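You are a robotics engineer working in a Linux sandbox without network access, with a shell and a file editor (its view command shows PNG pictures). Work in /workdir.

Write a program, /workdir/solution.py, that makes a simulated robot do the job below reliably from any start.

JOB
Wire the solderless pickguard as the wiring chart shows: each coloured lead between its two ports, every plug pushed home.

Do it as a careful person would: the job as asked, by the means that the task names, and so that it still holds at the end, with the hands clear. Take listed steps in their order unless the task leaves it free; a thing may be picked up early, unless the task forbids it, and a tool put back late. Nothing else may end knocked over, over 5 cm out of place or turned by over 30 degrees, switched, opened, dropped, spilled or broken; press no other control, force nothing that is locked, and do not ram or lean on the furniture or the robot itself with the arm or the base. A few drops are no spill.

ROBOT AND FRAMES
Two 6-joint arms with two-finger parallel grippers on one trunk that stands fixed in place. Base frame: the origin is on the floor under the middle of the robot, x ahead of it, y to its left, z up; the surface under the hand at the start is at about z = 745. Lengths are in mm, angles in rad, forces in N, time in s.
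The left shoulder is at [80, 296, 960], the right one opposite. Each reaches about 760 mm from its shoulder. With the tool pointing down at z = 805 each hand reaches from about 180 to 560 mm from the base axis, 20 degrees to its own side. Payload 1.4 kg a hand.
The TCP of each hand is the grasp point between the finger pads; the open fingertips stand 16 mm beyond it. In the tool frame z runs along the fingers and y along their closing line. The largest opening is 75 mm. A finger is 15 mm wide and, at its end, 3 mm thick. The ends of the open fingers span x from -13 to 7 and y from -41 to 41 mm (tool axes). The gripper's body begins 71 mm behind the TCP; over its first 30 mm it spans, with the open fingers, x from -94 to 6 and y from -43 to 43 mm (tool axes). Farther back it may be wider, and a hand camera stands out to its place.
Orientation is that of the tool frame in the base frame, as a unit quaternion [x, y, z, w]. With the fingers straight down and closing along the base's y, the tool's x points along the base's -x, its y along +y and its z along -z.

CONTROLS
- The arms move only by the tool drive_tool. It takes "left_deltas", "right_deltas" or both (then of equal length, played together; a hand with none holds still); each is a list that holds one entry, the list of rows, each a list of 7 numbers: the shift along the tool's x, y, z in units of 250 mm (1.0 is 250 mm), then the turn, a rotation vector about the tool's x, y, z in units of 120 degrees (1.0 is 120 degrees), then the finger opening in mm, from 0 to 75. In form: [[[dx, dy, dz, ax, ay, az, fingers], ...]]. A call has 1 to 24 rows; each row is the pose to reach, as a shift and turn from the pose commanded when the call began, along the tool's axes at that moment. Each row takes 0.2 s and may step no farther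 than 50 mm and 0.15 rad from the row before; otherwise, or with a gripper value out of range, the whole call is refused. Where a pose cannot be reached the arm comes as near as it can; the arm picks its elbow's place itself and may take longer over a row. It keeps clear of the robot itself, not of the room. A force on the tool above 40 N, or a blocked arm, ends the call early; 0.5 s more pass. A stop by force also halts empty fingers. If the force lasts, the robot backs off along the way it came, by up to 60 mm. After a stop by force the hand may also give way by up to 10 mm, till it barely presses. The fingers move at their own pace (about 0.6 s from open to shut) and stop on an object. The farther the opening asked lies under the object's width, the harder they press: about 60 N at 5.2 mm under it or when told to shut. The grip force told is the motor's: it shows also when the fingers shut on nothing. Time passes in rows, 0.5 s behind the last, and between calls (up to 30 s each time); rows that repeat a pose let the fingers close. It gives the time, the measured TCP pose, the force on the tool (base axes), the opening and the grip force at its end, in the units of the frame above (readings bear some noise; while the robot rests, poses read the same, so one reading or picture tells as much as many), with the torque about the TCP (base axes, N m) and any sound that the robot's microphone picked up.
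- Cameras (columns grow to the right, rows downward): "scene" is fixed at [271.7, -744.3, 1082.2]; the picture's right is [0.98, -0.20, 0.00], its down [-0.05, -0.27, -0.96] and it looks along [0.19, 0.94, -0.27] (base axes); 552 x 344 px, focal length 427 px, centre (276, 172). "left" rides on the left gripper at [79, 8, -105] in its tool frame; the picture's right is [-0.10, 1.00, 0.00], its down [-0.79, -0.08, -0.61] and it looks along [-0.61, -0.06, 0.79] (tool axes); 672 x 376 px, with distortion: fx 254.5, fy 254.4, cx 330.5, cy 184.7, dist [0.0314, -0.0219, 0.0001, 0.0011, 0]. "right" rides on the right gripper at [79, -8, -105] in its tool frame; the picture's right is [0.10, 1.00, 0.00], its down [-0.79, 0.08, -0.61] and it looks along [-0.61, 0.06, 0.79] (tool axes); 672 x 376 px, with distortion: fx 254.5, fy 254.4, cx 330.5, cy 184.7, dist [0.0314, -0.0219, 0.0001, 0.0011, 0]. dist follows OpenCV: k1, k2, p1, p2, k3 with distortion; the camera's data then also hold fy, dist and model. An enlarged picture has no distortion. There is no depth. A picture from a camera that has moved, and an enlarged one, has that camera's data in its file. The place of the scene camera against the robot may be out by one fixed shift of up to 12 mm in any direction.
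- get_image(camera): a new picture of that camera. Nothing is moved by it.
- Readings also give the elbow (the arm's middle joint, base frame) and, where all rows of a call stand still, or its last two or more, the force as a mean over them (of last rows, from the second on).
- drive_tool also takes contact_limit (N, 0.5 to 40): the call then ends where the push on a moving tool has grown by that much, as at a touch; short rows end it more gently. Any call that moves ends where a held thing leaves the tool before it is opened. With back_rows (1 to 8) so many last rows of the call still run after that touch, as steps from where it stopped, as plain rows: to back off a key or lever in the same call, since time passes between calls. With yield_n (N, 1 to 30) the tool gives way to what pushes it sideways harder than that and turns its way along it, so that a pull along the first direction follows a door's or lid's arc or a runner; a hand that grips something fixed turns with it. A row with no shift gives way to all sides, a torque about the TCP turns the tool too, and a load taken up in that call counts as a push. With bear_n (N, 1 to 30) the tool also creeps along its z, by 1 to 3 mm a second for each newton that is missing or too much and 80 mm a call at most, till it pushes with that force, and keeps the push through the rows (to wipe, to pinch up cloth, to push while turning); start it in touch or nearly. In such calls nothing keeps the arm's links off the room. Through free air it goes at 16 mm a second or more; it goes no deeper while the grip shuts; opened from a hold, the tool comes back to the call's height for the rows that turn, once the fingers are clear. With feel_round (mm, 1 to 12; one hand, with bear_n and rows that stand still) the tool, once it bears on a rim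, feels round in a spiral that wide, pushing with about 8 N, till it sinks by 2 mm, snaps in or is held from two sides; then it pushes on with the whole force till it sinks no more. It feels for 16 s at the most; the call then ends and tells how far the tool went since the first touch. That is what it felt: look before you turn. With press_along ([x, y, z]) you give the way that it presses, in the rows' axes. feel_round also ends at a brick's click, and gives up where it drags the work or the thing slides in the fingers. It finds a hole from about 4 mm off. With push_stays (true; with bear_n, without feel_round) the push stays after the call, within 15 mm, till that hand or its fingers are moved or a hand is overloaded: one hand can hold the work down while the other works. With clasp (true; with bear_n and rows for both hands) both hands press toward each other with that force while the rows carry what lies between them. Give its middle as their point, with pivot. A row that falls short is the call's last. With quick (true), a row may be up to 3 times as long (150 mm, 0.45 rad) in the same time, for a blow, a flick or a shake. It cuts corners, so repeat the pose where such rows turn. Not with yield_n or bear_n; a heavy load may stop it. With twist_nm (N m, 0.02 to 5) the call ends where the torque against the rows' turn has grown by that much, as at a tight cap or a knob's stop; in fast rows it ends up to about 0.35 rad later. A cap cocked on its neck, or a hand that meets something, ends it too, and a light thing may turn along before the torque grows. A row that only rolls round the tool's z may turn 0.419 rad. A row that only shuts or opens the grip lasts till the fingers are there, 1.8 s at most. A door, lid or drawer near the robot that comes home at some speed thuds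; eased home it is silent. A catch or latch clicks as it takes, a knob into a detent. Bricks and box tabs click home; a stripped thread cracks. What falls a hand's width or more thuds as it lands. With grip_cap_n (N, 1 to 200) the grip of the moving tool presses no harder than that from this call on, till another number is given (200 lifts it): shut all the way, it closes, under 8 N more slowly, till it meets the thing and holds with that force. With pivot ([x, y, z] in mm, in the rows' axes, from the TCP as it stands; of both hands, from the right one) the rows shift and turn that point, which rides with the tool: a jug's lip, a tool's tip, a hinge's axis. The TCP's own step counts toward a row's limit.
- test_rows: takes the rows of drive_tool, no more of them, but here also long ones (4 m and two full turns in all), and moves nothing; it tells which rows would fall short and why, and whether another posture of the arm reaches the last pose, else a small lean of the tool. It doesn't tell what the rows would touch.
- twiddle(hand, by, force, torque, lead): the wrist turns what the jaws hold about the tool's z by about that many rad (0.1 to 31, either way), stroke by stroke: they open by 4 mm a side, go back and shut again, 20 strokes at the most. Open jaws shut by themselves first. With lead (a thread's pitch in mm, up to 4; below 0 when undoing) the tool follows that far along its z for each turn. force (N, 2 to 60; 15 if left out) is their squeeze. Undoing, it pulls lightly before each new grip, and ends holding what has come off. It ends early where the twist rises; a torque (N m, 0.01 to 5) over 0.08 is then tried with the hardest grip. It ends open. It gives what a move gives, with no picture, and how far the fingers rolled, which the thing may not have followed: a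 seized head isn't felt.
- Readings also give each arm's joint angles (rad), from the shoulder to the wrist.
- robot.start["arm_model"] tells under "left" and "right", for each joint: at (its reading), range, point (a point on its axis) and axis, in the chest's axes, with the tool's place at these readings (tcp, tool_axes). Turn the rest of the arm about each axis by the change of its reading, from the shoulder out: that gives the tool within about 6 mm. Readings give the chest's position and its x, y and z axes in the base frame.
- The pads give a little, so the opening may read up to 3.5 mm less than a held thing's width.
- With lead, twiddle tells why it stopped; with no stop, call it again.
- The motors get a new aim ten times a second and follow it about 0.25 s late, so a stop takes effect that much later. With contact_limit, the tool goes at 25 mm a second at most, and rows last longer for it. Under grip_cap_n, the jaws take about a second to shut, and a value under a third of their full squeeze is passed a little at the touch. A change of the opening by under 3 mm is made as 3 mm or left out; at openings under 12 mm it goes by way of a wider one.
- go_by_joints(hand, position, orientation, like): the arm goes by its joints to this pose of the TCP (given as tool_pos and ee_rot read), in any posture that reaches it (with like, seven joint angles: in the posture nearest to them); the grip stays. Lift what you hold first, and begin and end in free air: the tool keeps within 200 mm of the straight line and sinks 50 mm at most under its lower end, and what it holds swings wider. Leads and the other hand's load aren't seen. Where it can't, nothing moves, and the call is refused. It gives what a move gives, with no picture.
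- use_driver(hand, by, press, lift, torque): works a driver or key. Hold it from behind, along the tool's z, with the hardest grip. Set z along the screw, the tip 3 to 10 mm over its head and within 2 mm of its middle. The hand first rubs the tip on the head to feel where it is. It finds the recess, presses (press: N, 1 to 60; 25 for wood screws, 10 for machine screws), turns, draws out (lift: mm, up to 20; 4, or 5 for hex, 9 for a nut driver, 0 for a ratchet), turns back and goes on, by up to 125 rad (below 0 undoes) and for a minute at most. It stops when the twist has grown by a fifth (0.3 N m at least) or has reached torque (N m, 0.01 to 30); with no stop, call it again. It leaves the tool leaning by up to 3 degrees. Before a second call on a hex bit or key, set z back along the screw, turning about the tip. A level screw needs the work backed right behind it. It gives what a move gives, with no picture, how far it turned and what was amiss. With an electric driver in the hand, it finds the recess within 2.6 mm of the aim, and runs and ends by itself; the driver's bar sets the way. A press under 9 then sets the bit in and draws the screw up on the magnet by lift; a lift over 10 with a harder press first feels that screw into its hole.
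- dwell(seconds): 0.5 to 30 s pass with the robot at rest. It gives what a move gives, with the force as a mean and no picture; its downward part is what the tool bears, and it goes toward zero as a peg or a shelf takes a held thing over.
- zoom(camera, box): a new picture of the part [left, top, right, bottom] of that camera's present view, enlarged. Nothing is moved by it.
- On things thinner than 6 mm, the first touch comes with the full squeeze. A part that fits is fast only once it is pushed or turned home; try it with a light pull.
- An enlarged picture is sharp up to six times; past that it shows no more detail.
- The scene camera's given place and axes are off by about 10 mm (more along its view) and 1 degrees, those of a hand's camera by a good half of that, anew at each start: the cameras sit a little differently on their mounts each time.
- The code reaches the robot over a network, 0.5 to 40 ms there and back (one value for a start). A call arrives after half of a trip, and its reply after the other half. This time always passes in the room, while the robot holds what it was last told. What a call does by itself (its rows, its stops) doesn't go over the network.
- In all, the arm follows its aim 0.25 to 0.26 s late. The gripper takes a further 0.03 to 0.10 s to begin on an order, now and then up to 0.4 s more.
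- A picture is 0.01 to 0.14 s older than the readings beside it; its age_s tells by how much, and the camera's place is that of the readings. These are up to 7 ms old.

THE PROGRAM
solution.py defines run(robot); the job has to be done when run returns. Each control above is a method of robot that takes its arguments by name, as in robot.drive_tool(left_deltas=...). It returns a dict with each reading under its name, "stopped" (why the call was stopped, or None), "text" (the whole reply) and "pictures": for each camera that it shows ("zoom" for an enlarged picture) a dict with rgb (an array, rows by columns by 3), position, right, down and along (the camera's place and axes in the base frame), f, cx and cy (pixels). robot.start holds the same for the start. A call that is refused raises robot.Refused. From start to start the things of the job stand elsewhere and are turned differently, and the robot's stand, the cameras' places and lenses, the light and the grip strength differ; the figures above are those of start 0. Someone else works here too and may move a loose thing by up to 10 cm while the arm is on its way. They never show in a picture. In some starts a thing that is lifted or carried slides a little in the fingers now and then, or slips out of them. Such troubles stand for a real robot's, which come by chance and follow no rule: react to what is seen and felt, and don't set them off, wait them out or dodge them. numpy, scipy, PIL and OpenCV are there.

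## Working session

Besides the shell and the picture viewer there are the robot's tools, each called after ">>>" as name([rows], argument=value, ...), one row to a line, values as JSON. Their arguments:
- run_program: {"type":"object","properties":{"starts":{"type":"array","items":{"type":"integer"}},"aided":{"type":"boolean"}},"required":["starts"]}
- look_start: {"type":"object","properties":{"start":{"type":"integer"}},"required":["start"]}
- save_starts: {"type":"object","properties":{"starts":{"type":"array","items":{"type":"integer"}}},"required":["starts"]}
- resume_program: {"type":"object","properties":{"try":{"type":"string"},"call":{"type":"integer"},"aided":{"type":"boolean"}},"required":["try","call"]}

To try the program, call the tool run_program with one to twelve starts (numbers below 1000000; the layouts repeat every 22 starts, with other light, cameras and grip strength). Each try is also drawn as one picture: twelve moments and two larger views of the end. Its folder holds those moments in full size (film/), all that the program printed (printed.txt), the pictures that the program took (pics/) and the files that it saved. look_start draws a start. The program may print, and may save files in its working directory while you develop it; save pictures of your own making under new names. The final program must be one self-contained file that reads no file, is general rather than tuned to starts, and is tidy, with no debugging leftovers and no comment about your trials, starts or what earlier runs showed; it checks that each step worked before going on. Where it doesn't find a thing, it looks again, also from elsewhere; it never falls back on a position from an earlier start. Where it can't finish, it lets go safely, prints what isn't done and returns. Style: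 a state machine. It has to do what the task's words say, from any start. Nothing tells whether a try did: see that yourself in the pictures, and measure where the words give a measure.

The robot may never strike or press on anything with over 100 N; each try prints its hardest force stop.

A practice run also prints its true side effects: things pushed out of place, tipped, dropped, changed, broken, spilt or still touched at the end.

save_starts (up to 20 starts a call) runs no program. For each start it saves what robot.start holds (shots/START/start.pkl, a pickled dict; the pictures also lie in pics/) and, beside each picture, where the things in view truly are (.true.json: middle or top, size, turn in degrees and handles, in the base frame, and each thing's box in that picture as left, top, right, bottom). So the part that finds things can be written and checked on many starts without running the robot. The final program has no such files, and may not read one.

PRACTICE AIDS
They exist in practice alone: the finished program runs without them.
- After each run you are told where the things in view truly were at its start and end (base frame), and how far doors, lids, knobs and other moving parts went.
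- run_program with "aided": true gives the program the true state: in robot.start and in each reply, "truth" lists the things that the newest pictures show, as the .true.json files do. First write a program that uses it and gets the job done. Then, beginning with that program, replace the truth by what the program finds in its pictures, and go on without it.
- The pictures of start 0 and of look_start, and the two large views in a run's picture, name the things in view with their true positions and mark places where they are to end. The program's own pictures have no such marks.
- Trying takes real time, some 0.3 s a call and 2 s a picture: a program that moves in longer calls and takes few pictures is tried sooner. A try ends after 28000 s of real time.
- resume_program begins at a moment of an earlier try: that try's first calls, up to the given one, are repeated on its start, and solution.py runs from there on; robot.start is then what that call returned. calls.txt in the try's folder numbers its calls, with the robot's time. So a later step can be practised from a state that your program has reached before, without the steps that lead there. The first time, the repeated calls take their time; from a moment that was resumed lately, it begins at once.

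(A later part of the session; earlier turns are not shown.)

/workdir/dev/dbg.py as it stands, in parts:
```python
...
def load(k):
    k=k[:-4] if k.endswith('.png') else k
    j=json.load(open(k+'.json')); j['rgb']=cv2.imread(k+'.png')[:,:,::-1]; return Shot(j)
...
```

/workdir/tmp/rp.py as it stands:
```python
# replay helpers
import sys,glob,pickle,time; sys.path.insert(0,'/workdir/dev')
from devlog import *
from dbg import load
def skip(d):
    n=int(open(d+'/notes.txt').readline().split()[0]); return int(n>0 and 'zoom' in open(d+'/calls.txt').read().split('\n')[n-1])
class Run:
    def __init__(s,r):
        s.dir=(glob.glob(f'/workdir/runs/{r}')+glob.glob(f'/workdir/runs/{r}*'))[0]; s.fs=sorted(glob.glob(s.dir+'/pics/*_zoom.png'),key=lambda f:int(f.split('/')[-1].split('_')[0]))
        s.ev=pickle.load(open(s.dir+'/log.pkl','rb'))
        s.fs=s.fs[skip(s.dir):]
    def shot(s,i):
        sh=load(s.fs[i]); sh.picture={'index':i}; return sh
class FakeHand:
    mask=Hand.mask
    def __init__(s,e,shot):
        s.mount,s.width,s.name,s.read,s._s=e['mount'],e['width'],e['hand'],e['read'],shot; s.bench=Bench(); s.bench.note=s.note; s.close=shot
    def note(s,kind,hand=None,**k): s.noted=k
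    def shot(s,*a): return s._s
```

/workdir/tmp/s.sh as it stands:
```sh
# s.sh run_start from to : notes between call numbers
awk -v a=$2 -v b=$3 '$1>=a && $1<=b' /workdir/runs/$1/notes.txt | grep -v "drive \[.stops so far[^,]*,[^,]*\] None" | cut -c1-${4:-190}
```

```bash
cd /workdir/tmp; ./s.sh 024_start6 180 260 200
```

```text
181 t213.5 l   fix [ 77.41 317.15  36.35] jump [-0.2  -1.48 -0.64] 0.3 deg share 0.82 180 [84] w 23.8
183 t215.8 l   fix [ 82.32 318.42  36.82] jump [0.21 0.08 0.31] 0.1 deg share 0.80 179 [85] w 23.8
185 t218.0 l   fix [ 80.47 319.06  35.07] jump [-0.25  0.49  0.31] 0.2 deg share 0.75 179 [86] w 23.8
189 t220.7 l   fix [ 79.28 318.52  40.7 ] jump [ 0.09 -0.74 -2.04] 0.4 deg share 0.70 227 [87, 88] w 10.9
189 t220.7 l      slid? was=20.0 now=68.0 sh=0.6
189 t220.7 l     held  [ 6.28 -0.11 17.24] up [-8.24  0.04] yaw -0 share 0.60 113 [88]
189 t220.7 ===== LIFT red ['SELECTOR B', 'BRIDGE'] real 628 cpu 14
191 t226.7 ===== CATCH red ['SELECTOR B', 'BRIDGE'] real 639 cpu 14
194 t234.2 r     hanging  [-41.57  -7.86 125.46] up [-7.52 38.21] yaw 176 share 0.28 270 [89]
194 t234.2 !!!!! TROUBLE the red plug is not seen hanging from its cord
195 t234.2 SCENE 90
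195 t234.2 ===== RECOVER red ['SELECTOR B', 'BRIDGE'] real 657 cpu 15
200 t243.9 ===== LIFT red ['SELECTOR B', 'BRIDGE'] real 671 cpu 15
200 t243.9 ===== CATCH red ['SELECTOR B', 'BRIDGE'] real 671 cpu 15
203 t248.3 r     hanging  [-22.57  -2.89 108.55] up [ -5.22 -15.88] yaw -175 share 0.34 243 [91]
203 t248.3 !!!!! TROUBLE the red plug is not seen hanging from its cord
204 t248.3 SCENE 92
204 t248.3 ===== RECOVER red ['SELECTOR B', 'BRIDGE'] real 683 cpu 16
209 t257.9 ===== LIFT red ['SELECTOR B', 'BRIDGE'] real 694 cpu 16
209 t257.9 ===== CATCH red ['SELECTOR B', 'BRIDGE'] real 694 cpu 16
212 t262.4 r     hanging  [-14.34   2.41  96.66] up [ -7.94 -17.48] yaw 168 share 0.25 243 [93]
212 t262.4 !!!!! TROUBLE the red plug is not seen hanging from its cord
213 t262.4 SCENE 94
213 t262.4 ===== RECOVER red ['SELECTOR B', 'BRIDGE'] real 703 cpu 16
218 t271.8 ===== LIFT red ['SELECTOR B', 'BRIDGE'] real 714 cpu 16
218 t271.8 ===== CATCH red ['SELECTOR B', 'BRIDGE'] real 714 cpu 16
221 t276.4 r     hanging  [-19.91   1.24 105.77] up [ -5.73 -16.28] yaw 179 share 0.35 242 [95]
221 t276.4 !!!!! TROUBLE the red plug is not seen hanging from its cord
222 t276.4 SCENE 96
222 t276.4 ===== RECOVER red ['SELECTOR B', 'BRIDGE'] real 724 cpu 17
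227 t286.0 ===== LIFT red ['SELECTOR B', 'BRIDGE'] real 735 cpu 17
227 t286.0 ===== CATCH red ['SELECTOR B', 'BRIDGE'] real 735 cpu 17
230 t290.4 r     hanging  [-8.27 -0.67 93.84] up [-23.4  -10.37] yaw 169 share 0.16 263 [97]
230 t290.4 !!!!! TROUBLE the red plug is not seen hanging from its cord
231 t290.4 SCENE 98
231 t290.4 ===== RECOVER red ['SELECTOR B', 'BRIDGE'] real 744 cpu 18
236 t299.9 ===== LIFT red ['SELECTOR B', 'BRIDGE'] real 756 cpu 18
236 t299.9 ===== CATCH red ['SELECTOR B', 'BRIDGE'] real 756 cpu 18
239 t304.6 r     hanging  [-16.01   0.79  98.54] up [ -2.96 -14.89] yaw 166 share 0.29 235 [99]
239 t304.6 !!!!! TROUBLE the red plug is not seen hanging from its cord
240 t304.6 SCENE 100
240 t304.6 ===== RECOVER red ['SELECTOR B', 'BRIDGE'] real 765 cpu 19
250 t326.7 ===== CHOOSE red ['SELECTOR B', 'BRIDGE'] real 796 cpu 19
250 t326.7 ===== TAKE black ['JACK 9V', 'BATTERY'] real 796 cpu 19
252 t328.5 r   fix [ -82.25 -242.57  142.06] jump [ 0.06  0.38 -0.33] 0.2 deg share 0.90 1637 [101] w 23.8
255 t329.9 r   fix [ -80.57 -245.22   54.73] jump [-0.33  0.14  0.57] 0.3 deg share 0.84 1015 [102, 103] w 23.8
255 t329.9 r     standing ('black', 1, 'rack -80 -243') [ -79.95 -243.06   13.95] up [-1.06 -0.07] yaw 0 share 0.69 179 [103]
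257 t332.3 r   fix [ -81.23 -242.24   35.28] jump [ 0.35 -0.2  -0.09] 0.2 deg share 0.87 817 [104] w 23.8
```

```bash
cd /workdir/tmp; python mo.py 3 0.9 0 6:5,88,89,90,91,99; cp m.png a.png; grep -n "TAKE purple" ../runs/024_start13/notes.txt; tail -22 ../runs/024_start13/notes.txt | cut -c1-170; python mo.py 3 0.9 0 6:4,79,81
```

```text
248:325 t426.5 ===== TAKE purple ['VOLUME OUT', 'JACK SIG'] real 1057 cpu 22
254:333 t431.3 ===== TAKE purple ['VOLUME OUT', 'JACK SIG'] real 1067 cpu 23
260:341 t436.4 ===== TAKE purple ['VOLUME OUT', 'JACK SIG'] real 1077 cpu 24
320 t422.6 r      push depth=14 force=19.7 snapped=True
323 t423.5 r   fix [-102.93 -123.03   76.7 ] jump [ 0.55 -0.43  0.49] 0.1 deg share 0.77 1233 [137, 138] w 10.7
323 t423.5 r     held  [ 1.96  0.73 19.94] up [-10.84   0.17] yaw 180 share 0.58 113 [138]
323 t423.5 r      sunk nose=[-0.03  0.67 -7.34] F=[-2.1 -3.   7.5]
325 t426.5 ===== CHOOSE orange ['TREBLE OUT', 'BASS'] real 1057 cpu 22
325 t426.5 ===== TAKE purple ['VOLUME OUT', 'JACK SIG'] real 1057 cpu 22
327 t428.8 r   fix [ -82.34 -319.07  139.25] jump [ 0.26 -0.59  0.5 ] 0.4 deg share 0.83 1142 [139] w 23.7
330 t430.3 r   fix [ -84.15 -318.31   55.48] jump [-0.2   0.91  0.32] 0.0 deg share 0.80 603 [140, 141] w 23.7
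330 t430.3 r     standing ('purple', 1, 'rack -80 -319') [ -78.04 -313.2    15.72] up [8.28 3.17] yaw -16 share 0.21 178 [141]
333 t431.3 r   fix [ -87.86 -318.91   68.15] jump [ 0.33 -0.28 -0.76] 0.2 deg share 0.78 755 [142, 143] w 23.7
333 t431.3 r     standing ('purple', 1, 'rack -80 -319') [ -78.99 -317.58   14.12] up [0.68 0.46] yaw 0 share 0.11 179 [143]
333 t431.3 ===== TAKE purple ['VOLUME OUT', 'JACK SIG'] real 1067 cpu 23
335 t433.9 r   fix [  74.87 -317.01  145.3 ] jump [-2.58  2.03  3.99] 1.1 deg share 0.79 344 [144] w 23.7
338 t435.4 r   fix [  76.38 -319.48   57.21] jump [-2.34 -0.65  1.97] 1.0 deg share 0.71 290 [145, 146] w 23.7
338 t435.4 r     standing ('purple', -1, 'rack +80 -319') [  80.94 -318.45   14.65] up [-5.35  0.83] yaw 179 share 0.26 179 [146]
341 t436.4 r   fix [  71.52 -317.49   66.74] jump [ 0.34  0.99 -0.78] 0.2 deg share 0.71 352 [147, 148] w 23.7
341 t436.4 r     standing ('purple', -1, 'rack +80 -319') [  81.21 -318.17   14.1 ] up [-0.51  0.43] yaw 180 share 0.26 179 [148]
341 t436.4 ===== TAKE purple ['VOLUME OUT', 'JACK SIG'] real 1077 cpu 24
341 t436.4 ===== FETCH purple ['VOLUME OUT', 'JACK SIG'] real 1077 cpu 24
343 t438.7 l      OVERVIEW pics=[149]
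345 t441.7 r      OVERVIEW pics=[150]
345 t441.7 END real 1084 cpu 24
```

View /workdir/tmp/a.png

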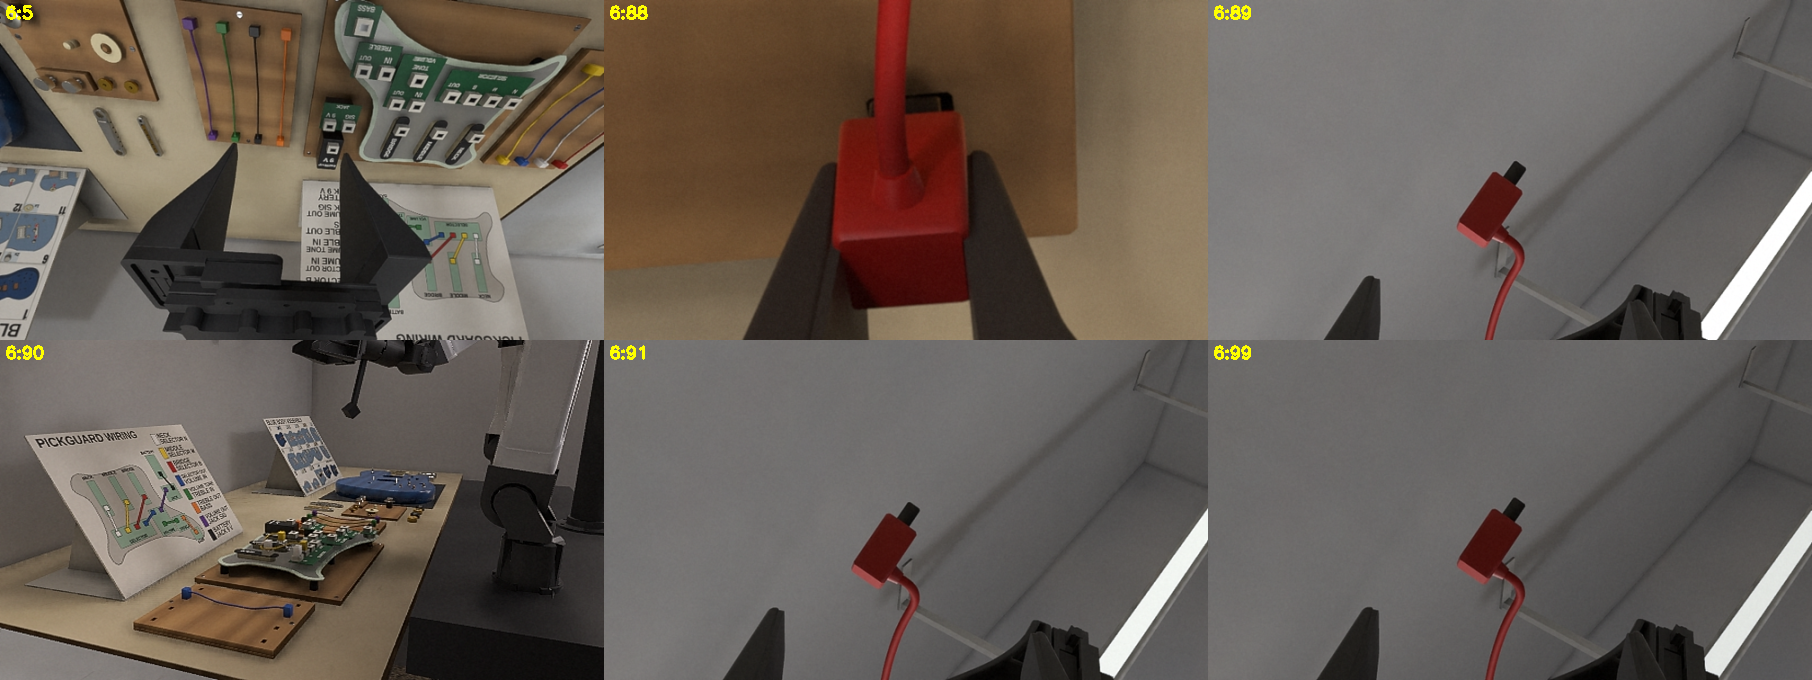

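```bash
cd /workdir/tmp; python mo.py 3 0.9 0 13:139,141,143,144,146,150; ls ../runs | tr '\n' ' '; grep -l "', -1, '[A-Z]" ../runs/*/notes.txt; grep -n "facing" sol_seq.py | head -20; grep -h "snap" ../runs/00*/printed.txt ../runs/01[0-5]*/printed.txt 2>/dev/null | cut -c1-150 | head -20
```

```text
002_start1 003_start0 004_start0 005_start0 005_start8 006_start0 007_start0 008_start0 009_start0 010_start0 011_start0 012_start0 013_start0 014_start0 015_start0 016_start0 017_start0 018_start0 019_start0 020_start0 021_start0 022_start0 023_start13 023_start19 023_start4 023_start6 024_start0 024_start1 024_start13 024_start14 024_start15 024_start17 024_start19 024_start3 024_start4 024_start5 024_start6 024_start7 10:        p=next(p for p in bench.plugs if (p.colour,p.facing)==(c,1)); q=bench.partner(p)
14:        q.facing=1
    left 39.3 ['heard: snap'] None pose [-34.6   98.59  78.15] F [3.3, 1.3, 18.4] w 10.6 60.2
push (0, 0) [-0.2 -0.1  1.1] -> [ 0.4  0.6 -2.6] [ 0.1 -0.3 -1.6] [-0.1, -0.8, 4.2] -> [-0.7  0.1 -9.8] [-0.8, 1.7, 24.4] ['heard: snap']
push (-1, 0) [-2.4  0.5  0.3] -> [-0.5 -0.4 -3.4] [ 0.1  0.7 -2.4] [-1.2, 0.6, 7.2] -> [ -0.5   0.9 -10.2] [-1.8, 0.4, 25.6] ['heard: snap']
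push (3, 0) [ 3.2 -0.2  1.2] -> [ 1.5  0.4 -2.8] [ 1.7  0.8 -2.2] [-1.5, 0.4, 2.5] -> [  1.    1.2 -10.4] [-1.8, 0.6, 23.2] ['heard: snap']
push (0, 1) [0.7 1.2 2.3] -> [ 1.1  0.3 -2.8] [ 1.6  0.9 -2.4] [-0.2, -0.3, 4.5] -> [  0.9   0.6 -10.2] [-1.5, 0.0, 22.1] ['heard: snap']
feel (3, 0) [1.9 0.7 0.3] -> [ 0.9 -0.7 -9.4] [-0.5, 0.3, 2.5] ['the left tool went since the first touch: [-0.3, -0.6, -5.4]', 'heard: snap', 'stoppe
```

View /workdir/tmp/m.png

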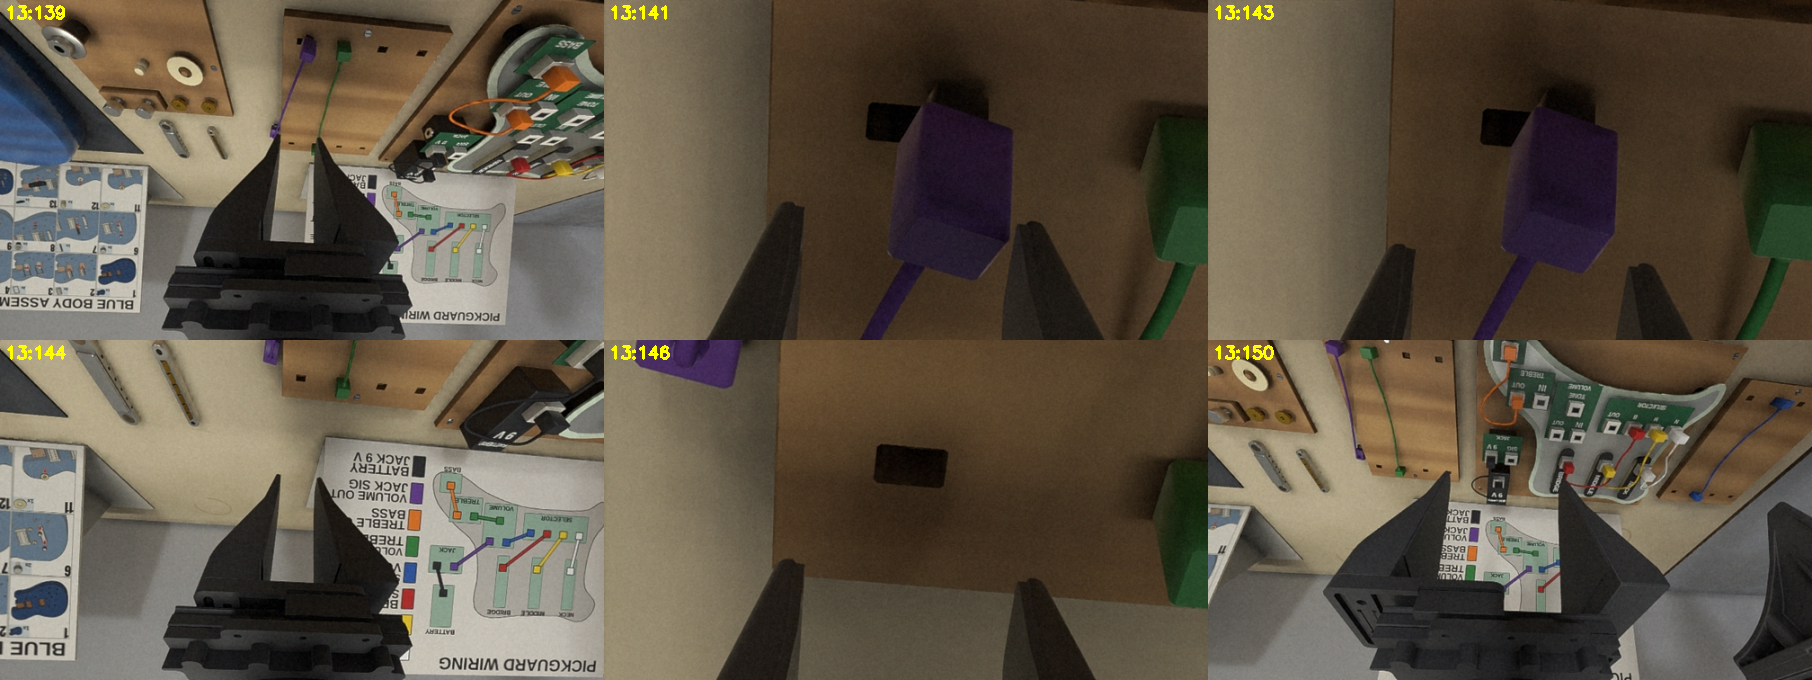

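>>> save_starts(starts=[28,35,50,57,22,23,24,25])

```text
shots/28: start.pkl, pics/000_scene.true.json, pics/000_right.true.json, pics/000_left.true.json
shots/35: start.pkl, pics/000_scene.true.json, pics/000_right.true.json, pics/000_left.true.json
shots/50: start.pkl, pics/000_scene.true.json, pics/000_right.true.json, pics/000_left.true.json
shots/57: start.pkl, pics/000_scene.true.json, pics/000_right.true.json, pics/000_left.true.json
shots/22: start.pkl, pics/000_scene.true.json, pics/000_right.true.json, pics/000_left.true.json
shots/23: start.pkl, pics/000_scene.true.json, pics/000_right.true.json, pics/000_left.true.json
shots/24: start.pkl, pics/000_scene.true.json, pics/000_right.true.json, pics/000_left.true.json
shots/25: start.pkl, pics/000_scene.true.json, pics/000_right.true.json, pics/000_left.true.json
```

```bash
cd /workdir/shots; python - <<'EOF'
import json,glob
for s in (6,28,50,13,35,57,0,22,1,23,24,25):
    T={}
    for f in glob.glob(f'{s}/pics/*.true.json'):
        j=json.load(open(f)); 
        L=j if isinstance(j,list) else j.get('things',j)
        for t in L: T[t['name']]=t
    if s==6: print(list(T)); print([t for n,t in T.items() if 'red' in n])
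    print(s,[(n,t.get('middle')) for n,t in T.items() if ('red' in n or 'purple' in n) and 'plug' in n], [ (n,t['middle']) for n,t in T.items() if 'plug' in n and abs(t['middle'][2]-758)>2.5 and 'red' not in n and 'purple' not in n])
EOF
```

```text
['white lead', 'white plug', 'yellow lead', 'yellow plug', 'red lead', 'red plug', 'blue lead', 'blue plug', 'green lead', 'green plug', 'orange lead']
[{'name': 'red lead', 'centre': [420.0, 377.0, 760.0], 'corners': [[492.0, 364.0, 765.0], [492.0, 364.0, 765.0], [352.0, 389.0, 756.0], [352.0, 389.0, 756.0]], 'top_z': 765.0, 'box': [442, 76, 482, 184]}, {'name': 'red plug', 'centre': [500.0, 364.0, 759.0], 'size': [10.0, 12.0, 24.0], 'yaw': 180.0, 'tilt': 4, 'foot_top_z': [746.0, 771.0], 'box': [438, 181, 448, 189]}]Traceback (most recent call last):
  File "<stdin>", line 9, in <module>
KeyError: 'middle'
```

```bash
cd /workdir/shots; python - <<'EOF'
import json,glob
for s in (6,28,50,13,35,57,0,22,1,23,24,25):
    T=set()
    for f in glob.glob(f'{s}/pics/*.true.json'):
        j=json.load(open(f)); 
        L=j if isinstance(j,list) else j.get('things',j)
        for t in L:
            if 'plug' in t['name'] and (abs(t['centre'][2]-758.5)>1.6 or t.get('tilt',0)>9 or (s in(6,28,50) and 'red' in t['name'])or (s in(13,35,57) and 'purple' in t['name'])): T.add(str((t['name'],t['centre'],t['yaw'],t.get('tilt'))))
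    print(s,T)
EOF
```

```text
6 {"('red plug', [350.0, 395.0, 745.0], -165.0, 90)", "('red plug', [500.0, 364.0, 759.0], 180.0, 4)"}
28 {"('red plug', [350.0, 395.0, 745.0], -165.0, 90)", "('red plug', [500.0, 364.0, 759.0], 180.0, 4)"}
50 {"('red plug', [350.0, 395.0, 745.0], -165.0, 90)", "('red plug', [500.0, 364.0, 759.0], 180.0, 4)"}
13 set()
35 set()
57 set()
0 set()
22 set()
1 set()
23 set()
24 set()
25 set()
```

```bash
cd /workdir/tmp; grep -n "=====\|!!!!" ../runs/024_start0/notes.txt | tail -22 | cut -c1-150;  ./s.sh 024_start0 545 640 170 | grep -v "line\|slid" | tail -32
```

```text
423:509 t644.2 !!!!! TROUBLE the right camera does not face the board
425:510 t644.2 ===== RECOVER purple ['VOLUME OUT', 'JACK SIG'] real 1402 cpu 37
429:513 t647.7 ===== SEAT purple ['VOLUME OUT', 'JACK SIG'] real 1405 cpu 37
430:514 t647.7 !!!!! TROUBLE the right camera does not face the board
432:515 t647.7 ===== RECOVER purple ['VOLUME OUT', 'JACK SIG'] real 1407 cpu 37
436:518 t651.2 ===== SEAT purple ['VOLUME OUT', 'JACK SIG'] real 1411 cpu 37
437:519 t651.2 !!!!! TROUBLE the right camera does not face the board
439:520 t651.2 ===== RECOVER purple ['VOLUME OUT', 'JACK SIG'] real 1412 cpu 37
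443:523 t654.6 ===== SEAT purple ['VOLUME OUT', 'JACK SIG'] real 1416 cpu 37
444:524 t654.6 !!!!! TROUBLE the right camera does not face the board
446:525 t654.6 ===== RECOVER purple ['VOLUME OUT', 'JACK SIG'] real 1417 cpu 37
450:528 t658.1 ===== SEAT purple ['VOLUME OUT', 'JACK SIG'] real 1421 cpu 37
451:529 t658.1 !!!!! TROUBLE the right camera does not face the board
453:530 t658.1 ===== RECOVER purple ['VOLUME OUT', 'JACK SIG'] real 1423 cpu 37
461:537 t668.3 ===== CHOOSE purple ['VOLUME OUT', 'JACK SIG'] real 1434 cpu 37
462:537 t668.3 ===== TAKE green ['VOLUME TONE', 'TREBLE IN'] real 1434 cpu 37
475:548 t676.9 ===== LIFT green ['VOLUME TONE', 'TREBLE IN'] real 1448 cpu 38
478:550 t682.8 ===== CATCH green ['VOLUME TONE', 'TREBLE IN'] real 1457 cpu 38
491:562 t701.9 ===== LOWER green ['VOLUME TONE', 'TREBLE IN'] real 1488 cpu 39
497:567 t706.7 ===== SEAT green ['VOLUME TONE', 'TREBLE IN'] real 1500 cpu 40
517:581 t723.7 ===== SEAT green ['VOLUME TONE', 'TREBLE IN'] real 1529 cpu 40
695:722 t895.8 !!!!! TROUBLE the green plug does not go into TREBLE IN
576 t719.9 l drive ['heard: snap', 'stops so far: 1, the hardest at 41 N'] None F [-1.6  1.8 18.1] w 10.9
576 t719.9 l      push depth=17 force=17.8 snapped=True
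579 t720.8 l   fix [-55.82 -37.87  77.23] jump [ 0.51 -0.07  0.57] 0.1 deg share 0.73 1323 [250, 251] w 10.9
579 t720.8 l     held  [ 1.25 -0.75 20.04] up [-11.05   0.04] yaw 180 share 0.57 115 [251]
579 t720.8 l      sunk nose=[-0.25 -0.81 -6.77] F=[-1.7  0.5  6.3]
581 t723.7 ===== SEAT green ['VOLUME TONE', 'TREBLE IN'] real 1529 cpu 40
583 t726.7 r   fix [ -60.03 -153.86  121.24] jump [-0.44  1.45 -0.36] 0.3 deg share 0.77 1189 [252] w 10.6
585 t730.4 r   fix [-61.48 -82.96  91.78] jump [ 0.78 -1.27 -0.11] 0.4 deg share 0.76 1214 [253] w 10.6
588 t732.5 r   fix [-60.45 -79.14  85.93] jump [-0.76  1.6   0.12] 0.4 deg share 0.68 1416 [254, 255] w 10.6
588 t732.5 r     held  [ 6.38  0.06 19.33] up [-32.46   0.06] yaw 180 share 0.40 143 [255]
591 t741.7 r      push depth=14 force=26.3 snapped=False
594 t742.8 r   fix [-62.14 -81.72  82.3 ] jump [-0.35  0.15  0.61] 0.2 deg share 0.69 1337 [256, 257] w 10.6
594 t742.8 r     held  [ 9.18 -0.1  18.04] up [-49.22  -0.07] yaw 180 share 0.59 169 [257]
594 t742.8 r      sunk nose=[-5.06 -1.1  -1.22] F=[-3.4 -0.9  7.4]
598 t746.9 r   fix [-66.8  -81.42  82.29] jump [ 0.03 -0.17 -0.61] 0.2 deg share 0.56 993 [258, 259] w 10.6
598 t746.9 r     held  [ 9.88 -0.69 16.91] up [-49.2   -0.11] yaw 180 share 0.46 168 [259]
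606 t759.1 r      push depth=35 force=9.2 snapped=False
609 t761.3 r   fix [-63.93 -81.84  74.43] jump [ 1.59 -1.22 -0.62] 0.3 deg share 0.51 732 [260, 261] w 10.6
609 t761.3 r     held  [10.3  -1.   17.19] up [-49.3   -0.25] yaw 180 share 0.33 167 [261]
609 t761.3 r      sunk nose=[ 2.62 -2.08 -7.27] F=[ 0.9  1.1 -1.8]
613 t765.4 r   fix [-68.56 -79.52  83.95] jump [-1.8   0.91  0.39] 0.2 deg share 0.57 1006 [262, 263] w 10.6
613 t765.4 r     held  [ 9.88 -0.86 16.92] up [-49.17  -0.16] yaw 180 share 0.49 168 [263]
621 t776.9 r      push depth=35 force=7.9 snapped=False
624 t779.0 r   fix [-65.01 -82.73  74.73] jump [ 1.83 -1.63 -0.22] 0.3 deg share 0.52 746 [264, 265] w 10.6
624 t779.0 r     held  [10.52 -0.71 17.29] up [-49.33  -0.27] yaw 180 share 0.35 168 [265]
624 t779.0 r      sunk nose=[ 1.52 -2.78 -7.21] F=[ 0.1 -0.8 -0.9]
628 t783.1 r   fix [-67.47 -79.02  82.86] jump [-1.57  1.49 -0.1 ] 0.3 deg share 0.58 1000 [266, 267] w 10.6
628 t783.1 r     held  [ 9.87 -0.83 16.93] up [-49.22  -0.24] yaw -180 share 0.54 168 [267]
636 t795.0 r      push depth=35 force=7.4 snapped=False
639 t797.2 r   fix [-63.92 -82.72  74.28] jump [ 1.48 -1.51 -0.15] 0.3 deg share 0.49 884 [268, 269] w 10.6
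639 t797.2 r     held  [10.09 -0.99 17.06] up [-49.26  -0.35] yaw -180 share 0.31 167 [269]
639 t797.2 r      sunk nose=[ 2.73 -3.1  -7.13] F=[ 1.1  0.  -1.2]
```

```bash
cd /workdir/runs/024_start13; ls; ls film | head -20; cat printed.txt | head; grep -n "white\|sunk\|push" notes.txt | head -14 | cut -c1-170; cd /workdir/tmp; python mo.py 3 0.9 0 13:5,24,26,33,150,149
```

```text
calls.txt
film
film.png
log.pkl
notes.txt
pics
printed.txt
snaps.pkl
solution.py
00_0s.png
01_23s.png
02_49s.png
03_71s.png
04_94s.png
05_117s.png
06_153s.png
07_192s.png
08_247s.png
09_294s.png
10_368s.png
11_442s.png
the purple plug is not in rack -80 -319
the purple plug is not in rack +80 -319
11:9 t6.0       colours cost=[0.6 1.  0.2 0.4 0.3 2.  2.8 1.3] names=['yellow', 'blue', 'white', 'red', 'orange', 'black', 'green', 'purple']
13:9 t6.0 ===== TAKE white ['SELECTOR N', 'NECK'] real 20 cpu 1
16:15 t11.6 l     standing ('white', 1, 'rack -80 +281') [-80.81 281.15  14.2 ] up [ 2.59 -0.42] yaw 0 share 0.80 179 [8]
20:21 t17.1 ===== LIFT white ['SELECTOR N', 'NECK'] real 54 cpu 2
21:23 t22.9 ===== CATCH white ['SELECTOR N', 'NECK'] real 71 cpu 2
26:33 t39.7 ===== LOWER white ['SELECTOR N', 'NECK'] real 127 cpu 3
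30:38 t45.3 ===== SEAT white ['SELECTOR N', 'NECK'] real 153 cpu 4
37:51 t63.2 r      push depth=29 force=25.8 snapped=False
41:54 t65.2 r      sunk nose=[ 1.48 -0.07 -6.2 ] F=[-1.3 -3.6  0.2]
42:56 t68.0 ===== SEAT white ['SELECTOR N', 'NECK'] real 209 cpu 5
51:66 t87.0 l      push depth=14 force=21.4 snapped=True
55:69 t88.0 l      sunk nose=[-0.47 -0.79 -7.34] F=[-0.6 -0.8  7.4]
56:71 t92.0 ===== CHOOSE white ['SELECTOR N', 'NECK'] real 270 cpu 6
82:108 t141.8 r      push depth=17 force=11.2 snapped=True
```

View /workdir/tmp/m.png

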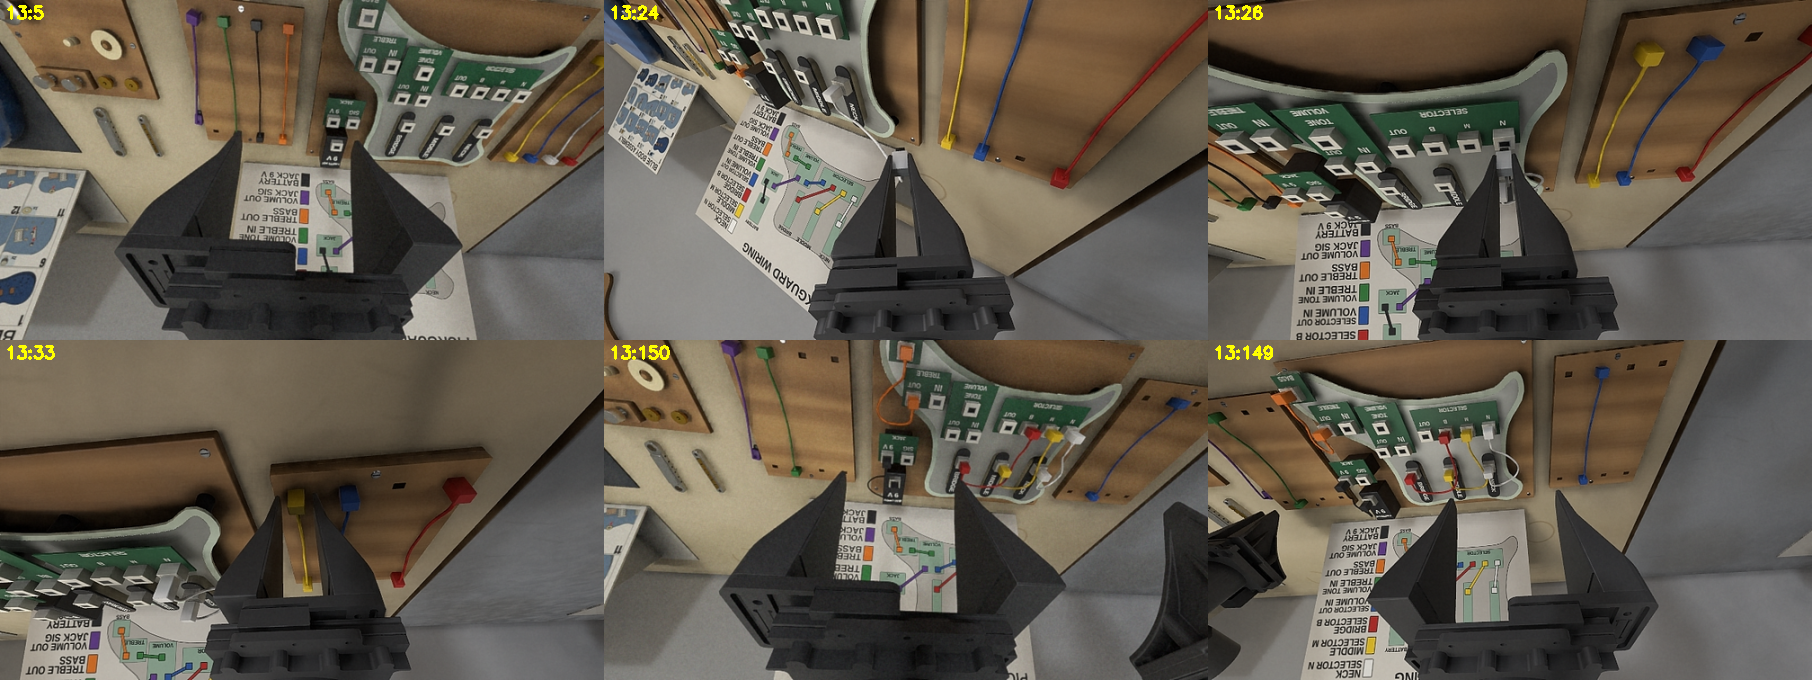

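```bash
cd /workdir/tmp; ./s.sh 024_start13 38 57 200; sed -n 44,57p ../runs/024_start13/calls.txt | cut -c1-200; grep -h "heard" ../runs/024_start*/notes.txt | grep -o "heard: [^']*" | sort | uniq -c; grep -h "push " ../runs/024_start*/notes.txt | awk '{print $5,$7}' | sort | uniq -c
```

```text
38 t45.3 r   fix [ 15.73  90.92 103.16] jump [0.17 0.21 0.07] 0.1 deg share 0.87 909 [18] w 10.7
38 t45.3 ===== SEAT white ['SELECTOR N', 'NECK'] real 153 cpu 4
40 t46.7 r   fix [14.22 89.05 93.88] jump [-0.01 -0.29 -0.11] 0.1 deg share 0.86 934 [19] w 10.7
43 t48.8 r   fix [15.38 91.45 89.51] jump [-2.19  1.62  0.01] 0.3 deg share 0.81 987 [20, 21] w 10.7
43 t48.8 r     held  [ 5.42  0.09 20.78] up [-23.37   0.21] yaw -180 share 0.68 130 [21]
43 t48.8 r      line miss=[-0.49  1.53  4.31] F=[-2.1 -2.2  1. ]
44 t51.4 r      line miss=[-0.62 -0.68  2.39]
45 t53.5 r      line miss=[-0.29 -0.68  2.12]
51 t63.2 r      push depth=29 force=25.8 snapped=False
52 t65.2 r drive ['heard: snap'] None F [-1.3 -3.6  0.2] w 10.7
54 t65.2 r   fix [17.75 89.86 78.86] jump [ 0.78 -0.31 -0.68] 0.1 deg share 0.78 885 [22, 23] w 10.7
54 t65.2 r     held  [ 5.25 -0.07 20.61] up [-22.64   0.21] yaw 180 share 0.54 124 [23]
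54 t65.2 r      sunk nose=[ 1.48 -0.07 -6.2 ] F=[-1.3 -3.6  0.2]
56 t68.0 ===== SEAT white ['SELECTOR N', 'NECK'] real 209 cpu 5
44 51.4 s drive_tool
45 53.5 s drive_tool
46 58.1 s drive_tool
47 59.0 s drive_tool
48 60.2 s drive_tool
49 61.3 s drive_tool
50 62.3 s drive_tool
51 63.2 s drive_tool
52 65.2 s drive_tool
53 65.2 s zoom
54 65.4 s zoom
55 66.6 s drive_tool
56 68.0 s drive_tool
57 71.3 s drive_tool
     22 heard: pop
    137 heard: snap
     11 depth=14 snapped=False
     92 depth=14 snapped=True
      6 depth=17 snapped=False
     21 depth=17 snapped=True
     15 depth=20 snapped=False
      7 depth=20 snapped=True
      3 depth=23 snapped=False
     11 depth=23 snapped=True
     12 depth=26 snapped=False
      2 depth=26 snapped=True
      7 depth=29 snapped=False
      1 depth=29 snapped=True
      2 depth=32 snapped=False
     34 depth=35 snapped=False
```

```bash
cd /workdir/tmp; for s in 3 5; do echo; grep -A4 "heard: snap" ../runs/024_start$s/notes.txt | grep "push\|sunk" | cut -c1-120 | paste - - | awk '{$2="";print}' | cut -c1-170; done
```

```text
54  l push depth=14 force=14.9 snapped=True 57 t65.3 l sunk nose=[-1.37 -0.02 -5.9 ] F=[0.4 0.2 9. ]
72  r push depth=23 force=16.1 snapped=True 75 t89.2 r sunk nose=[-0.06 0.05 -7.17] F=[-3.6 -3.2 0.2]
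120  l push depth=14 force=11.7 snapped=True 123 t149.4 l sunk nose=[-1.39 0.01 -6.06] F=[ 1.6 -0.4 7.1]
163  l push depth=14 force=13.4 snapped=True 166 t203.1 l sunk nose=[-0.38 -0.04 -6.29] F=[-2.9 0.5 6.6]
178  r push depth=14 force=4.8 snapped=True 205 t260.8 l push depth=14 force=7.4 snapped=True
208  l sunk nose=[-0.09 0.1 -6.43] F=[-1.5 0.3 4.6] 248 t314.6 r push depth=14 force=6.9 snapped=True
251  r sunk nose=[ 0.58 0.29 -5.99] F=[2.7 1.4 4.3] 264 t337.4 l push depth=17 force=16.1 snapped=True
267  l sunk nose=[ 0.83 0.32 -7.57] F=[0.1 0.2 2.4] 312 t398.0 r push depth=20 force=19.4 snapped=True
315  r sunk nose=[ 0.56 0.81 -7.11] F=[-1.4 -1.2 3.2] 328 t421.0 l push depth=17 force=10.7 snapped=True
363  r push depth=26 force=21.4 snapped=True 366 t466.6 r sunk nose=[ 0.59 0.11 -6.88] F=[-4.2 -2.4 -0.5]
408  l push depth=20 force=16.3 snapped=True 411 t522.9 l sunk nose=[ 0.55 -0.27 -7.25] F=[-3.2 2.7 1.4]
423  r push depth=14 force=13.6 snapped=True 468 t601.9 l push depth=14 force=8.3 snapped=True
471  l sunk nose=[ 1.1 -0.11 -7.52] F=[-2.3 1.8 1.3] 608 t775.7 l push depth=14 force=9.3 snapped=True
611  l sunk nose=[ 0.55 -0.05 -7.29] F=[-0.1 -0.3 4.3] 625 t797.1 r push depth=14 force=14.2 snapped=True
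667  l push depth=14 force=11.7 snapped=True 670 t852.5 l sunk nose=[-0.2 -0.1 -6.43] F=[-0.2 -1.2 6.2]
685  r push depth=17 force=11.7 snapped=True 688 t875.0 r sunk nose=[ 0.64 0.03 -7.39] F=[-3.5 -2. 1.4]

48  r push depth=14 force=12.0 snapped=True 51 t60.9 r sunk nose=[ 0.16 0.03 -6.92] F=[-3.4 -0.5 2.9]
65  l push depth=14 force=10.5 snapped=True 68 t81.5 l sunk nose=[ 1.83 -0.18 -7.81] F=[-2.8 3.1 1.1]
92  r push depth=14 force=14.3 snapped=True 118 t150.8 r push depth=14 force=12.2 snapped=True
121  r sunk nose=[-0.3 -0.32 -7.11] F=[-3.7 -0.8 3.5] 177 t221.9 r push depth=14 force=27.2 snapped=True
192  l push depth=14 force=7.8 snapped=True 219 t281.1 r push depth=14 force=20.2 snapped=True
268  r push depth=14 force=16.0 snapped=True 402 t489.0 l push depth=14 force=9.9 snapped=True
429  r push depth=14 force=16.4 snapped=True 531 t647.3 l push depth=14 force=6.9 snapped=True
546  r push depth=14 force=17.5 snapped=True 590 t726.5 r push depth=14 force=12.8 snapped=True
607  l push depth=14 force=13.2 snapped=True 649 t803.6 r push depth=17 force=15.4 snapped=True
666  l push depth=14 force=13.5 snapped=True 717 t890.1 r push depth=14 force=10.9 snapped=True
744  l push depth=14 force=9.5 snapped=True 791 t981.7 l push depth=20 force=16.6 snapped=True
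808  r push depth=14 force=18.0 snapped=True
```

```bash
cd /workdir/tmp; for s in 5 15 19 3; do grep "standing" ../runs/024_start$s/notes.txt | grep -v rack | cut -c1-140 | awk '{$2="";print}' | tail -17; echo; done | cut -c1-130
```

```text
818  r standing ('yellow', 1, 'SELECTOR M') [-37.37 70.73 56.82] up [0.95 0.53] yaw 1 share 0.82 179 [360]
819  r standing ('yellow', 1, 'MIDDLE') [19.27 32.04 57.16] up [2.25 0.02] yaw 1 share 0.78 162 [361]
820  r standing ('blue', 1, 'SELECTOR OUT') [-37.5 14.85 57.02] up [ 0.73 -0.26] yaw -0 share 0.82 179 [362]
821  r standing ('blue', 1, 'VOLUME IN') [-20.12 -24.11 57.47] up [-0.55 0.17] yaw 1 share 0.77 179 [363]
822  r standing ('white', 1, 'SELECTOR N') [-37.47 98.41 57.11] up [1.72 1.3 ] yaw 0 share 0.64 179 [364]
823  r standing ('white', 1, 'NECK') [19.41 89.85 56.95] up [2.37 0.54] yaw 2 share 0.81 179 [365]
824  r standing ('red', 1, 'SELECTOR B') [-37.01 42.72 57.09] up [-0.56 -0.09] yaw 1 share 0.78 179 [366]
825  r standing ('red', 1, 'BRIDGE') [ 19.75 -25.91 56.83] up [-0.41 -0.2 ] yaw -0 share 0.85 27 [367]
830  r standing ('orange', 1, 'BASS') [-101.58 -123.03 56.95] up [ 1.37 -0.21] yaw 1 share 0.83 179 [370]
831  r standing ('orange', 1, 'TREBLE OUT') [ -57.06 -109.78 58.04] up [ 3.27 -3.82] yaw -0 share 0.70 179 [371]
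832  r standing ('black', 1, 'BATTERY') [ 63.45 -120.54 56.84] up [0.63 0.93] yaw -2 share 0.67 162 [372]
833  r standing ('black', 1, 'JACK 9V') [ 21.63 -134.2 56.94] up [ 0.71 -0.38] yaw 1 share 0.83 179 [373]
834  r standing ('green', 1, 'TREBLE IN') [-57.08 -81. 56.9 ] up [-0.39 0.22] yaw 1 share 0.70 179 [374]
835  r standing ('green', 1, 'VOLUME TONE') [-52.54 -38.33 57.55] up [-0.4 1.25] yaw -1 share 0.39 179 [375]
836  r standing ('purple', 1, 'JACK SIG') [ 22.05 -106.09 57.16] up [-1.13 -0.23] yaw 1 share 0.86 179 [376]
837  r standing ('purple', 1, 'VOLUME OUT') [-19.99 -52.01 57.09] up [-1.18 -0.34] yaw 1 share 0.73 179 [377]
842  r standing ('red', 1, 'BRIDGE') [ 20.01 -25.93 57.27] up [-1.33 0.03] yaw 1 share 0.67 179 [380]

87  r standing ('black', 1, 'BRIDGE') [ 19.98 -25.95 57.51] up [ 0.71 -0.06] yaw 1 share 0.72 162 [41]
566  r standing ('yellow', 1, 'SELECTOR M') [-37.44 70.79 56.91] up [0.84 0.38] yaw 1 share 0.83 179 [250]
567  r standing ('yellow', 1, 'MIDDLE') [19.58 32.15 57.21] up [-2.6 -0.18] yaw 0 share 0.82 179 [251]
568  r standing ('blue', 1, 'SELECTOR OUT') [-37.97 15.01 56.77] up [ 2.87 -0.36] yaw -0 share 0.82 179 [252]
569  r standing ('blue', 1, 'VOLUME IN') [-20.13 -23.81 57.5 ] up [-1.44 0.35] yaw 1 share 0.77 179 [253]
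570  r standing ('white', 1, 'SELECTOR N') [-37.46 98.58 57.02] up [0.77 1.19] yaw 0 share 0.66 179 [254]
571  r standing ('white', 1, 'NECK') [19.41 89.95 57.05] up [ 2.51 -0.05] yaw 2 share 0.78 179 [255]
572  r standing ('red', 1, 'SELECTOR B') [-37.4 42.81 57.01] up [0.99 0.28] yaw 0 share 0.80 179 [256]
573  r standing ('red', 1, 'BRIDGE') [ 20.31 -26.03 57.37] up [ 0.41 -0.33] yaw 1 share 0.63 52 [257]
578  r standing ('orange', 1, 'BASS') [-101.66 -122.85 57.05] up [ 1.23 -0.46] yaw 1 share 0.87 179 [260]
579  r standing ('orange', 1, 'TREBLE OUT') [ -57.54 -110.09 56.85] up [ 1.03 -0.21] yaw 1 share 0.40 179 [261]
580  r standing ('black', 1, 'JACK 9V') [ 21.25 -133.92 56.39] up [ 0.34 -0.2 ] yaw 0 share 0.65 179 [262]
581  r standing ('black', 1, 'BATTERY') [ 63.5 -119.95 56.63] up [ 0.84 -0.41] yaw 0 share 0.64 179 [263]
582  r standing ('green', 1, 'TREBLE IN') [-57.2 -81.08 56.98] up [-0.49 -0.04] yaw 1 share 0.73 179 [264]
583  r standing ('green', 1, 'VOLUME TONE') [-52.89 -38.17 57.4 ] up [-1.66 -0.73] yaw 0 share 0.69 179 [265]
584  r standing ('purple', 1, 'JACK SIG') [ 21.09 -105.99 56.35] up [ 0.46 -0.7 ] yaw 1 share 0.69 179 [266]
585  r standing ('purple', 1, 'VOLUME OUT') [-19.93 -52.35 57.02] up [-0.78 -0.15] yaw 1 share 0.70 179 [267]

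164  l standing ('yellow', 1, 'VOLUME IN') [-20.28 -23.96 57.33] up [ 0.68 -0.22] yaw 0 share 0.74 179 [71]
574  l standing ('yellow', 1, 'SELECTOR M') [-37.41 70.76 56.92] up [ 0.8 -0.15] yaw 1 share 0.77 179 [247]
575  l standing ('yellow', 1, 'MIDDLE') [18.66 31.93 56.68] up [ 3.68 -0.61] yaw 0 share 0.84 179 [248]
576  l standing ('blue', 1, 'SELECTOR OUT') [-37.63 14.9 57.19] up [ 1.87 -0.6 ] yaw -0 share 0.80 179 [249]
577  l standing ('blue', 1, 'VOLUME IN') [-20.42 -23.76 57.27] up [ 0.55 -0.38] yaw 0 share 0.77 179 [250]
578  l standing ('white', 1, 'SELECTOR N') [-37.8 98.42 57.58] up [0.41 3.64] yaw -1 share 0.47 179 [251]
579  l standing ('white', 1, 'NECK') [19.21 89.97 57.09] up [2.69 0.38] yaw 0 share 0.72 149 [252]
580  l standing ('red', 1, 'SELECTOR B') [-37.39 42.81 57.03] up [ 0.29 -0.22] yaw -1 share 0.75 179 [253]
581  l standing ('red', 1, 'BRIDGE') [ 19.99 -25.98 57.23] up [-1.17 0.4 ] yaw 0 share 0.76 179 [254]
586  l standing ('orange', 1, 'BASS') [-101.61 -122.72 57.02] up [ 1.31 -0.62] yaw 1 share 0.83 179 [257]
587  l standing ('orange', 1, 'TREBLE OUT') [ -57.43 -109.05 56.83] up [ 0.98 -0.57] yaw -0 share 0.79 179 [258]
588  l standing ('black', 1, 'JACK 9V') [ 21.96 -133.89 57.14] up [-1.27 -0.01] yaw 1 share 0.75 179 [259]
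589  l standing ('black', 1, 'BATTERY') [ 63.59 -120.22 56.69] up [0.39 0.78] yaw -1 share 0.59 179 [260]
590  l standing ('green', 1, 'TREBLE IN') [-57.02 -80.83 57.1 ] up [-0.49 -0.26] yaw 1 share 0.83 179 [261]
591  l standing ('green', 1, 'VOLUME TONE') [-53.05 -37.95 57.43] up [-1.55 -0.29] yaw -0 share 0.57 179 [262]
592  l standing ('purple', 1, 'JACK SIG') [ 21.26 -105.77 56.31] up [ 0.58 -0.76] yaw 0 share 0.73 179 [263]
593  l standing ('purple', 1, 'VOLUME OUT') [-20.02 -52.16 57.13] up [-1.16 0.07] yaw 1 share 0.81 179 [264]

699  l standing ('blue', 1, 'VOLUME IN') [-20.61 -23.57 58.61] up [ 4.05 -3.85] yaw -0 share 0.45 179 [296]
700  l standing ('white', 1, 'SELECTOR N') [-36.01 97.73 58.34] up [2.96 1.7 ] yaw -1 share 0.65 179 [297]
701  l standing ('white', 1, 'NECK') [18.67 88.17 59.88] up [ 4.2 -1.14] yaw 1 share 0.44 179 [298]
702  l standing ('red', 1, 'SELECTOR B') [-40.4 42.13 59.32] up [11.21 0.07] yaw 0 share 0.26 179 [299]
703  l standing ('red', 1, 'BRIDGE') [ 17.49 -27.79 57.43] up [-5.45 -1.43] yaw 0 share 0.30 121 [300]
709  r standing ('orange', 1, 'BASS') [-101.79 -122.5 56.94] up [ 1.65 -0.45] yaw 1 share 0.77 179 [303]
710  r standing ('orange', 1, 'TREBLE OUT') [ -57.61 -108.6 56.86] up [ 1.3 -0.34] yaw -0 share 0.83 179 [304]
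711  r standing ('black', 1, 'JACK 9V') [ 20.93 -132.85 56.65] up [ 3.11 -1.1 ] yaw 1 share 0.77 179 [305]
712  r standing ('black', 1, 'BATTERY') [ 63.22 -119.23 56.88] up [1.23 2.14] yaw -1 share 0.62 162 [306]
713  r standing ('green', 1, 'TREBLE IN') [-57.21 -80.17 56.99] up [-0.29 -0.35] yaw 2 share 0.66 179 [307]
714  r standing ('green', 1, 'VOLUME TONE') [-53.26 -37.42 57.47] up [-1.49 -0.75] yaw 0 share 0.56 179 [308]
715  r standing ('purple', 1, 'VOLUME OUT') [-20.22 -51.25 57.03] up [-0.76 -0.27] yaw 1 share 0.68 179 [309]
721  l standing ('yellow', 1, 'SELECTOR M') [-37.19 71.05 57.04] up [ 0.78 -0.29] yaw 0 share 0.86 162 [312]
726  l standing ('yellow', 1, 'MIDDLE') [20.02 31.24 57.21] up [-1.36 -2.07] yaw -3 share 0.41 162 [315]
731  l standing ('blue', 1, 'SELECTOR OUT') [-37.02 15.02 57.06] up [-0.58 -0.21] yaw 0 share 0.85 162 [318]
736  l standing ('red', 1, 'SELECTOR B') [-37.1 43.08 56.94] up [-0.6 -0.14] yaw 0 share 0.79 162 [321]
741  l standing ('red', 1, 'BRIDGE') [ 20.62 -25.88 58.12] up [0.14 0.04] yaw 0 share 0.79 162 [324]
```

```bash
cd /workdir; cat > solution.py <<'EOF'
def run(robot):
    def z(r): return [(t['name'],t['centre'],t.get('tilt'),t.get('foot_top_z')) for t in r.get('truth',[]) if t['name']=='white plug']
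    import numpy as np
    from scipy.spatial.transform import Rotation as Rot
    print(z(robot.get_image(camera='right')))
    R=Rot.from_quat(robot.start['right_ee_rot']).as_matrix()
    d=R.T@np.array([0,0,-1.0])/250
    for k in range(8):
        r=robot.drive_tool(right_deltas=[[[*(d*1.5),0,0,0,0],[*(d*3),0,0,0,0]]])
        print(k,r['right_tool_pos'],r['right_wrist_force'],[l for l in r['text'].split('\n') if 'heard' in l],z(robot.get_image(camera='right')))
        if r['right_wrist_force'][2]>26: break
    r=robot.drive_tool(right_deltas=[[[*(-d*3*(k+1)*j/6),0,0,0,0] for j in range(1,7)]])
    print(k,r['right_tool_pos'],r['right_wrist_force'],[l for l in r['text'].split('\n') if 'heard' in l],z(robot.get_image(camera='right')))
    r=robot.drive_tool(right_deltas=[[[0,0,0,0,0,0,24]]*4])
    print(z(robot.get_image(camera='right')))
EOF
```

```text
(no output)
```

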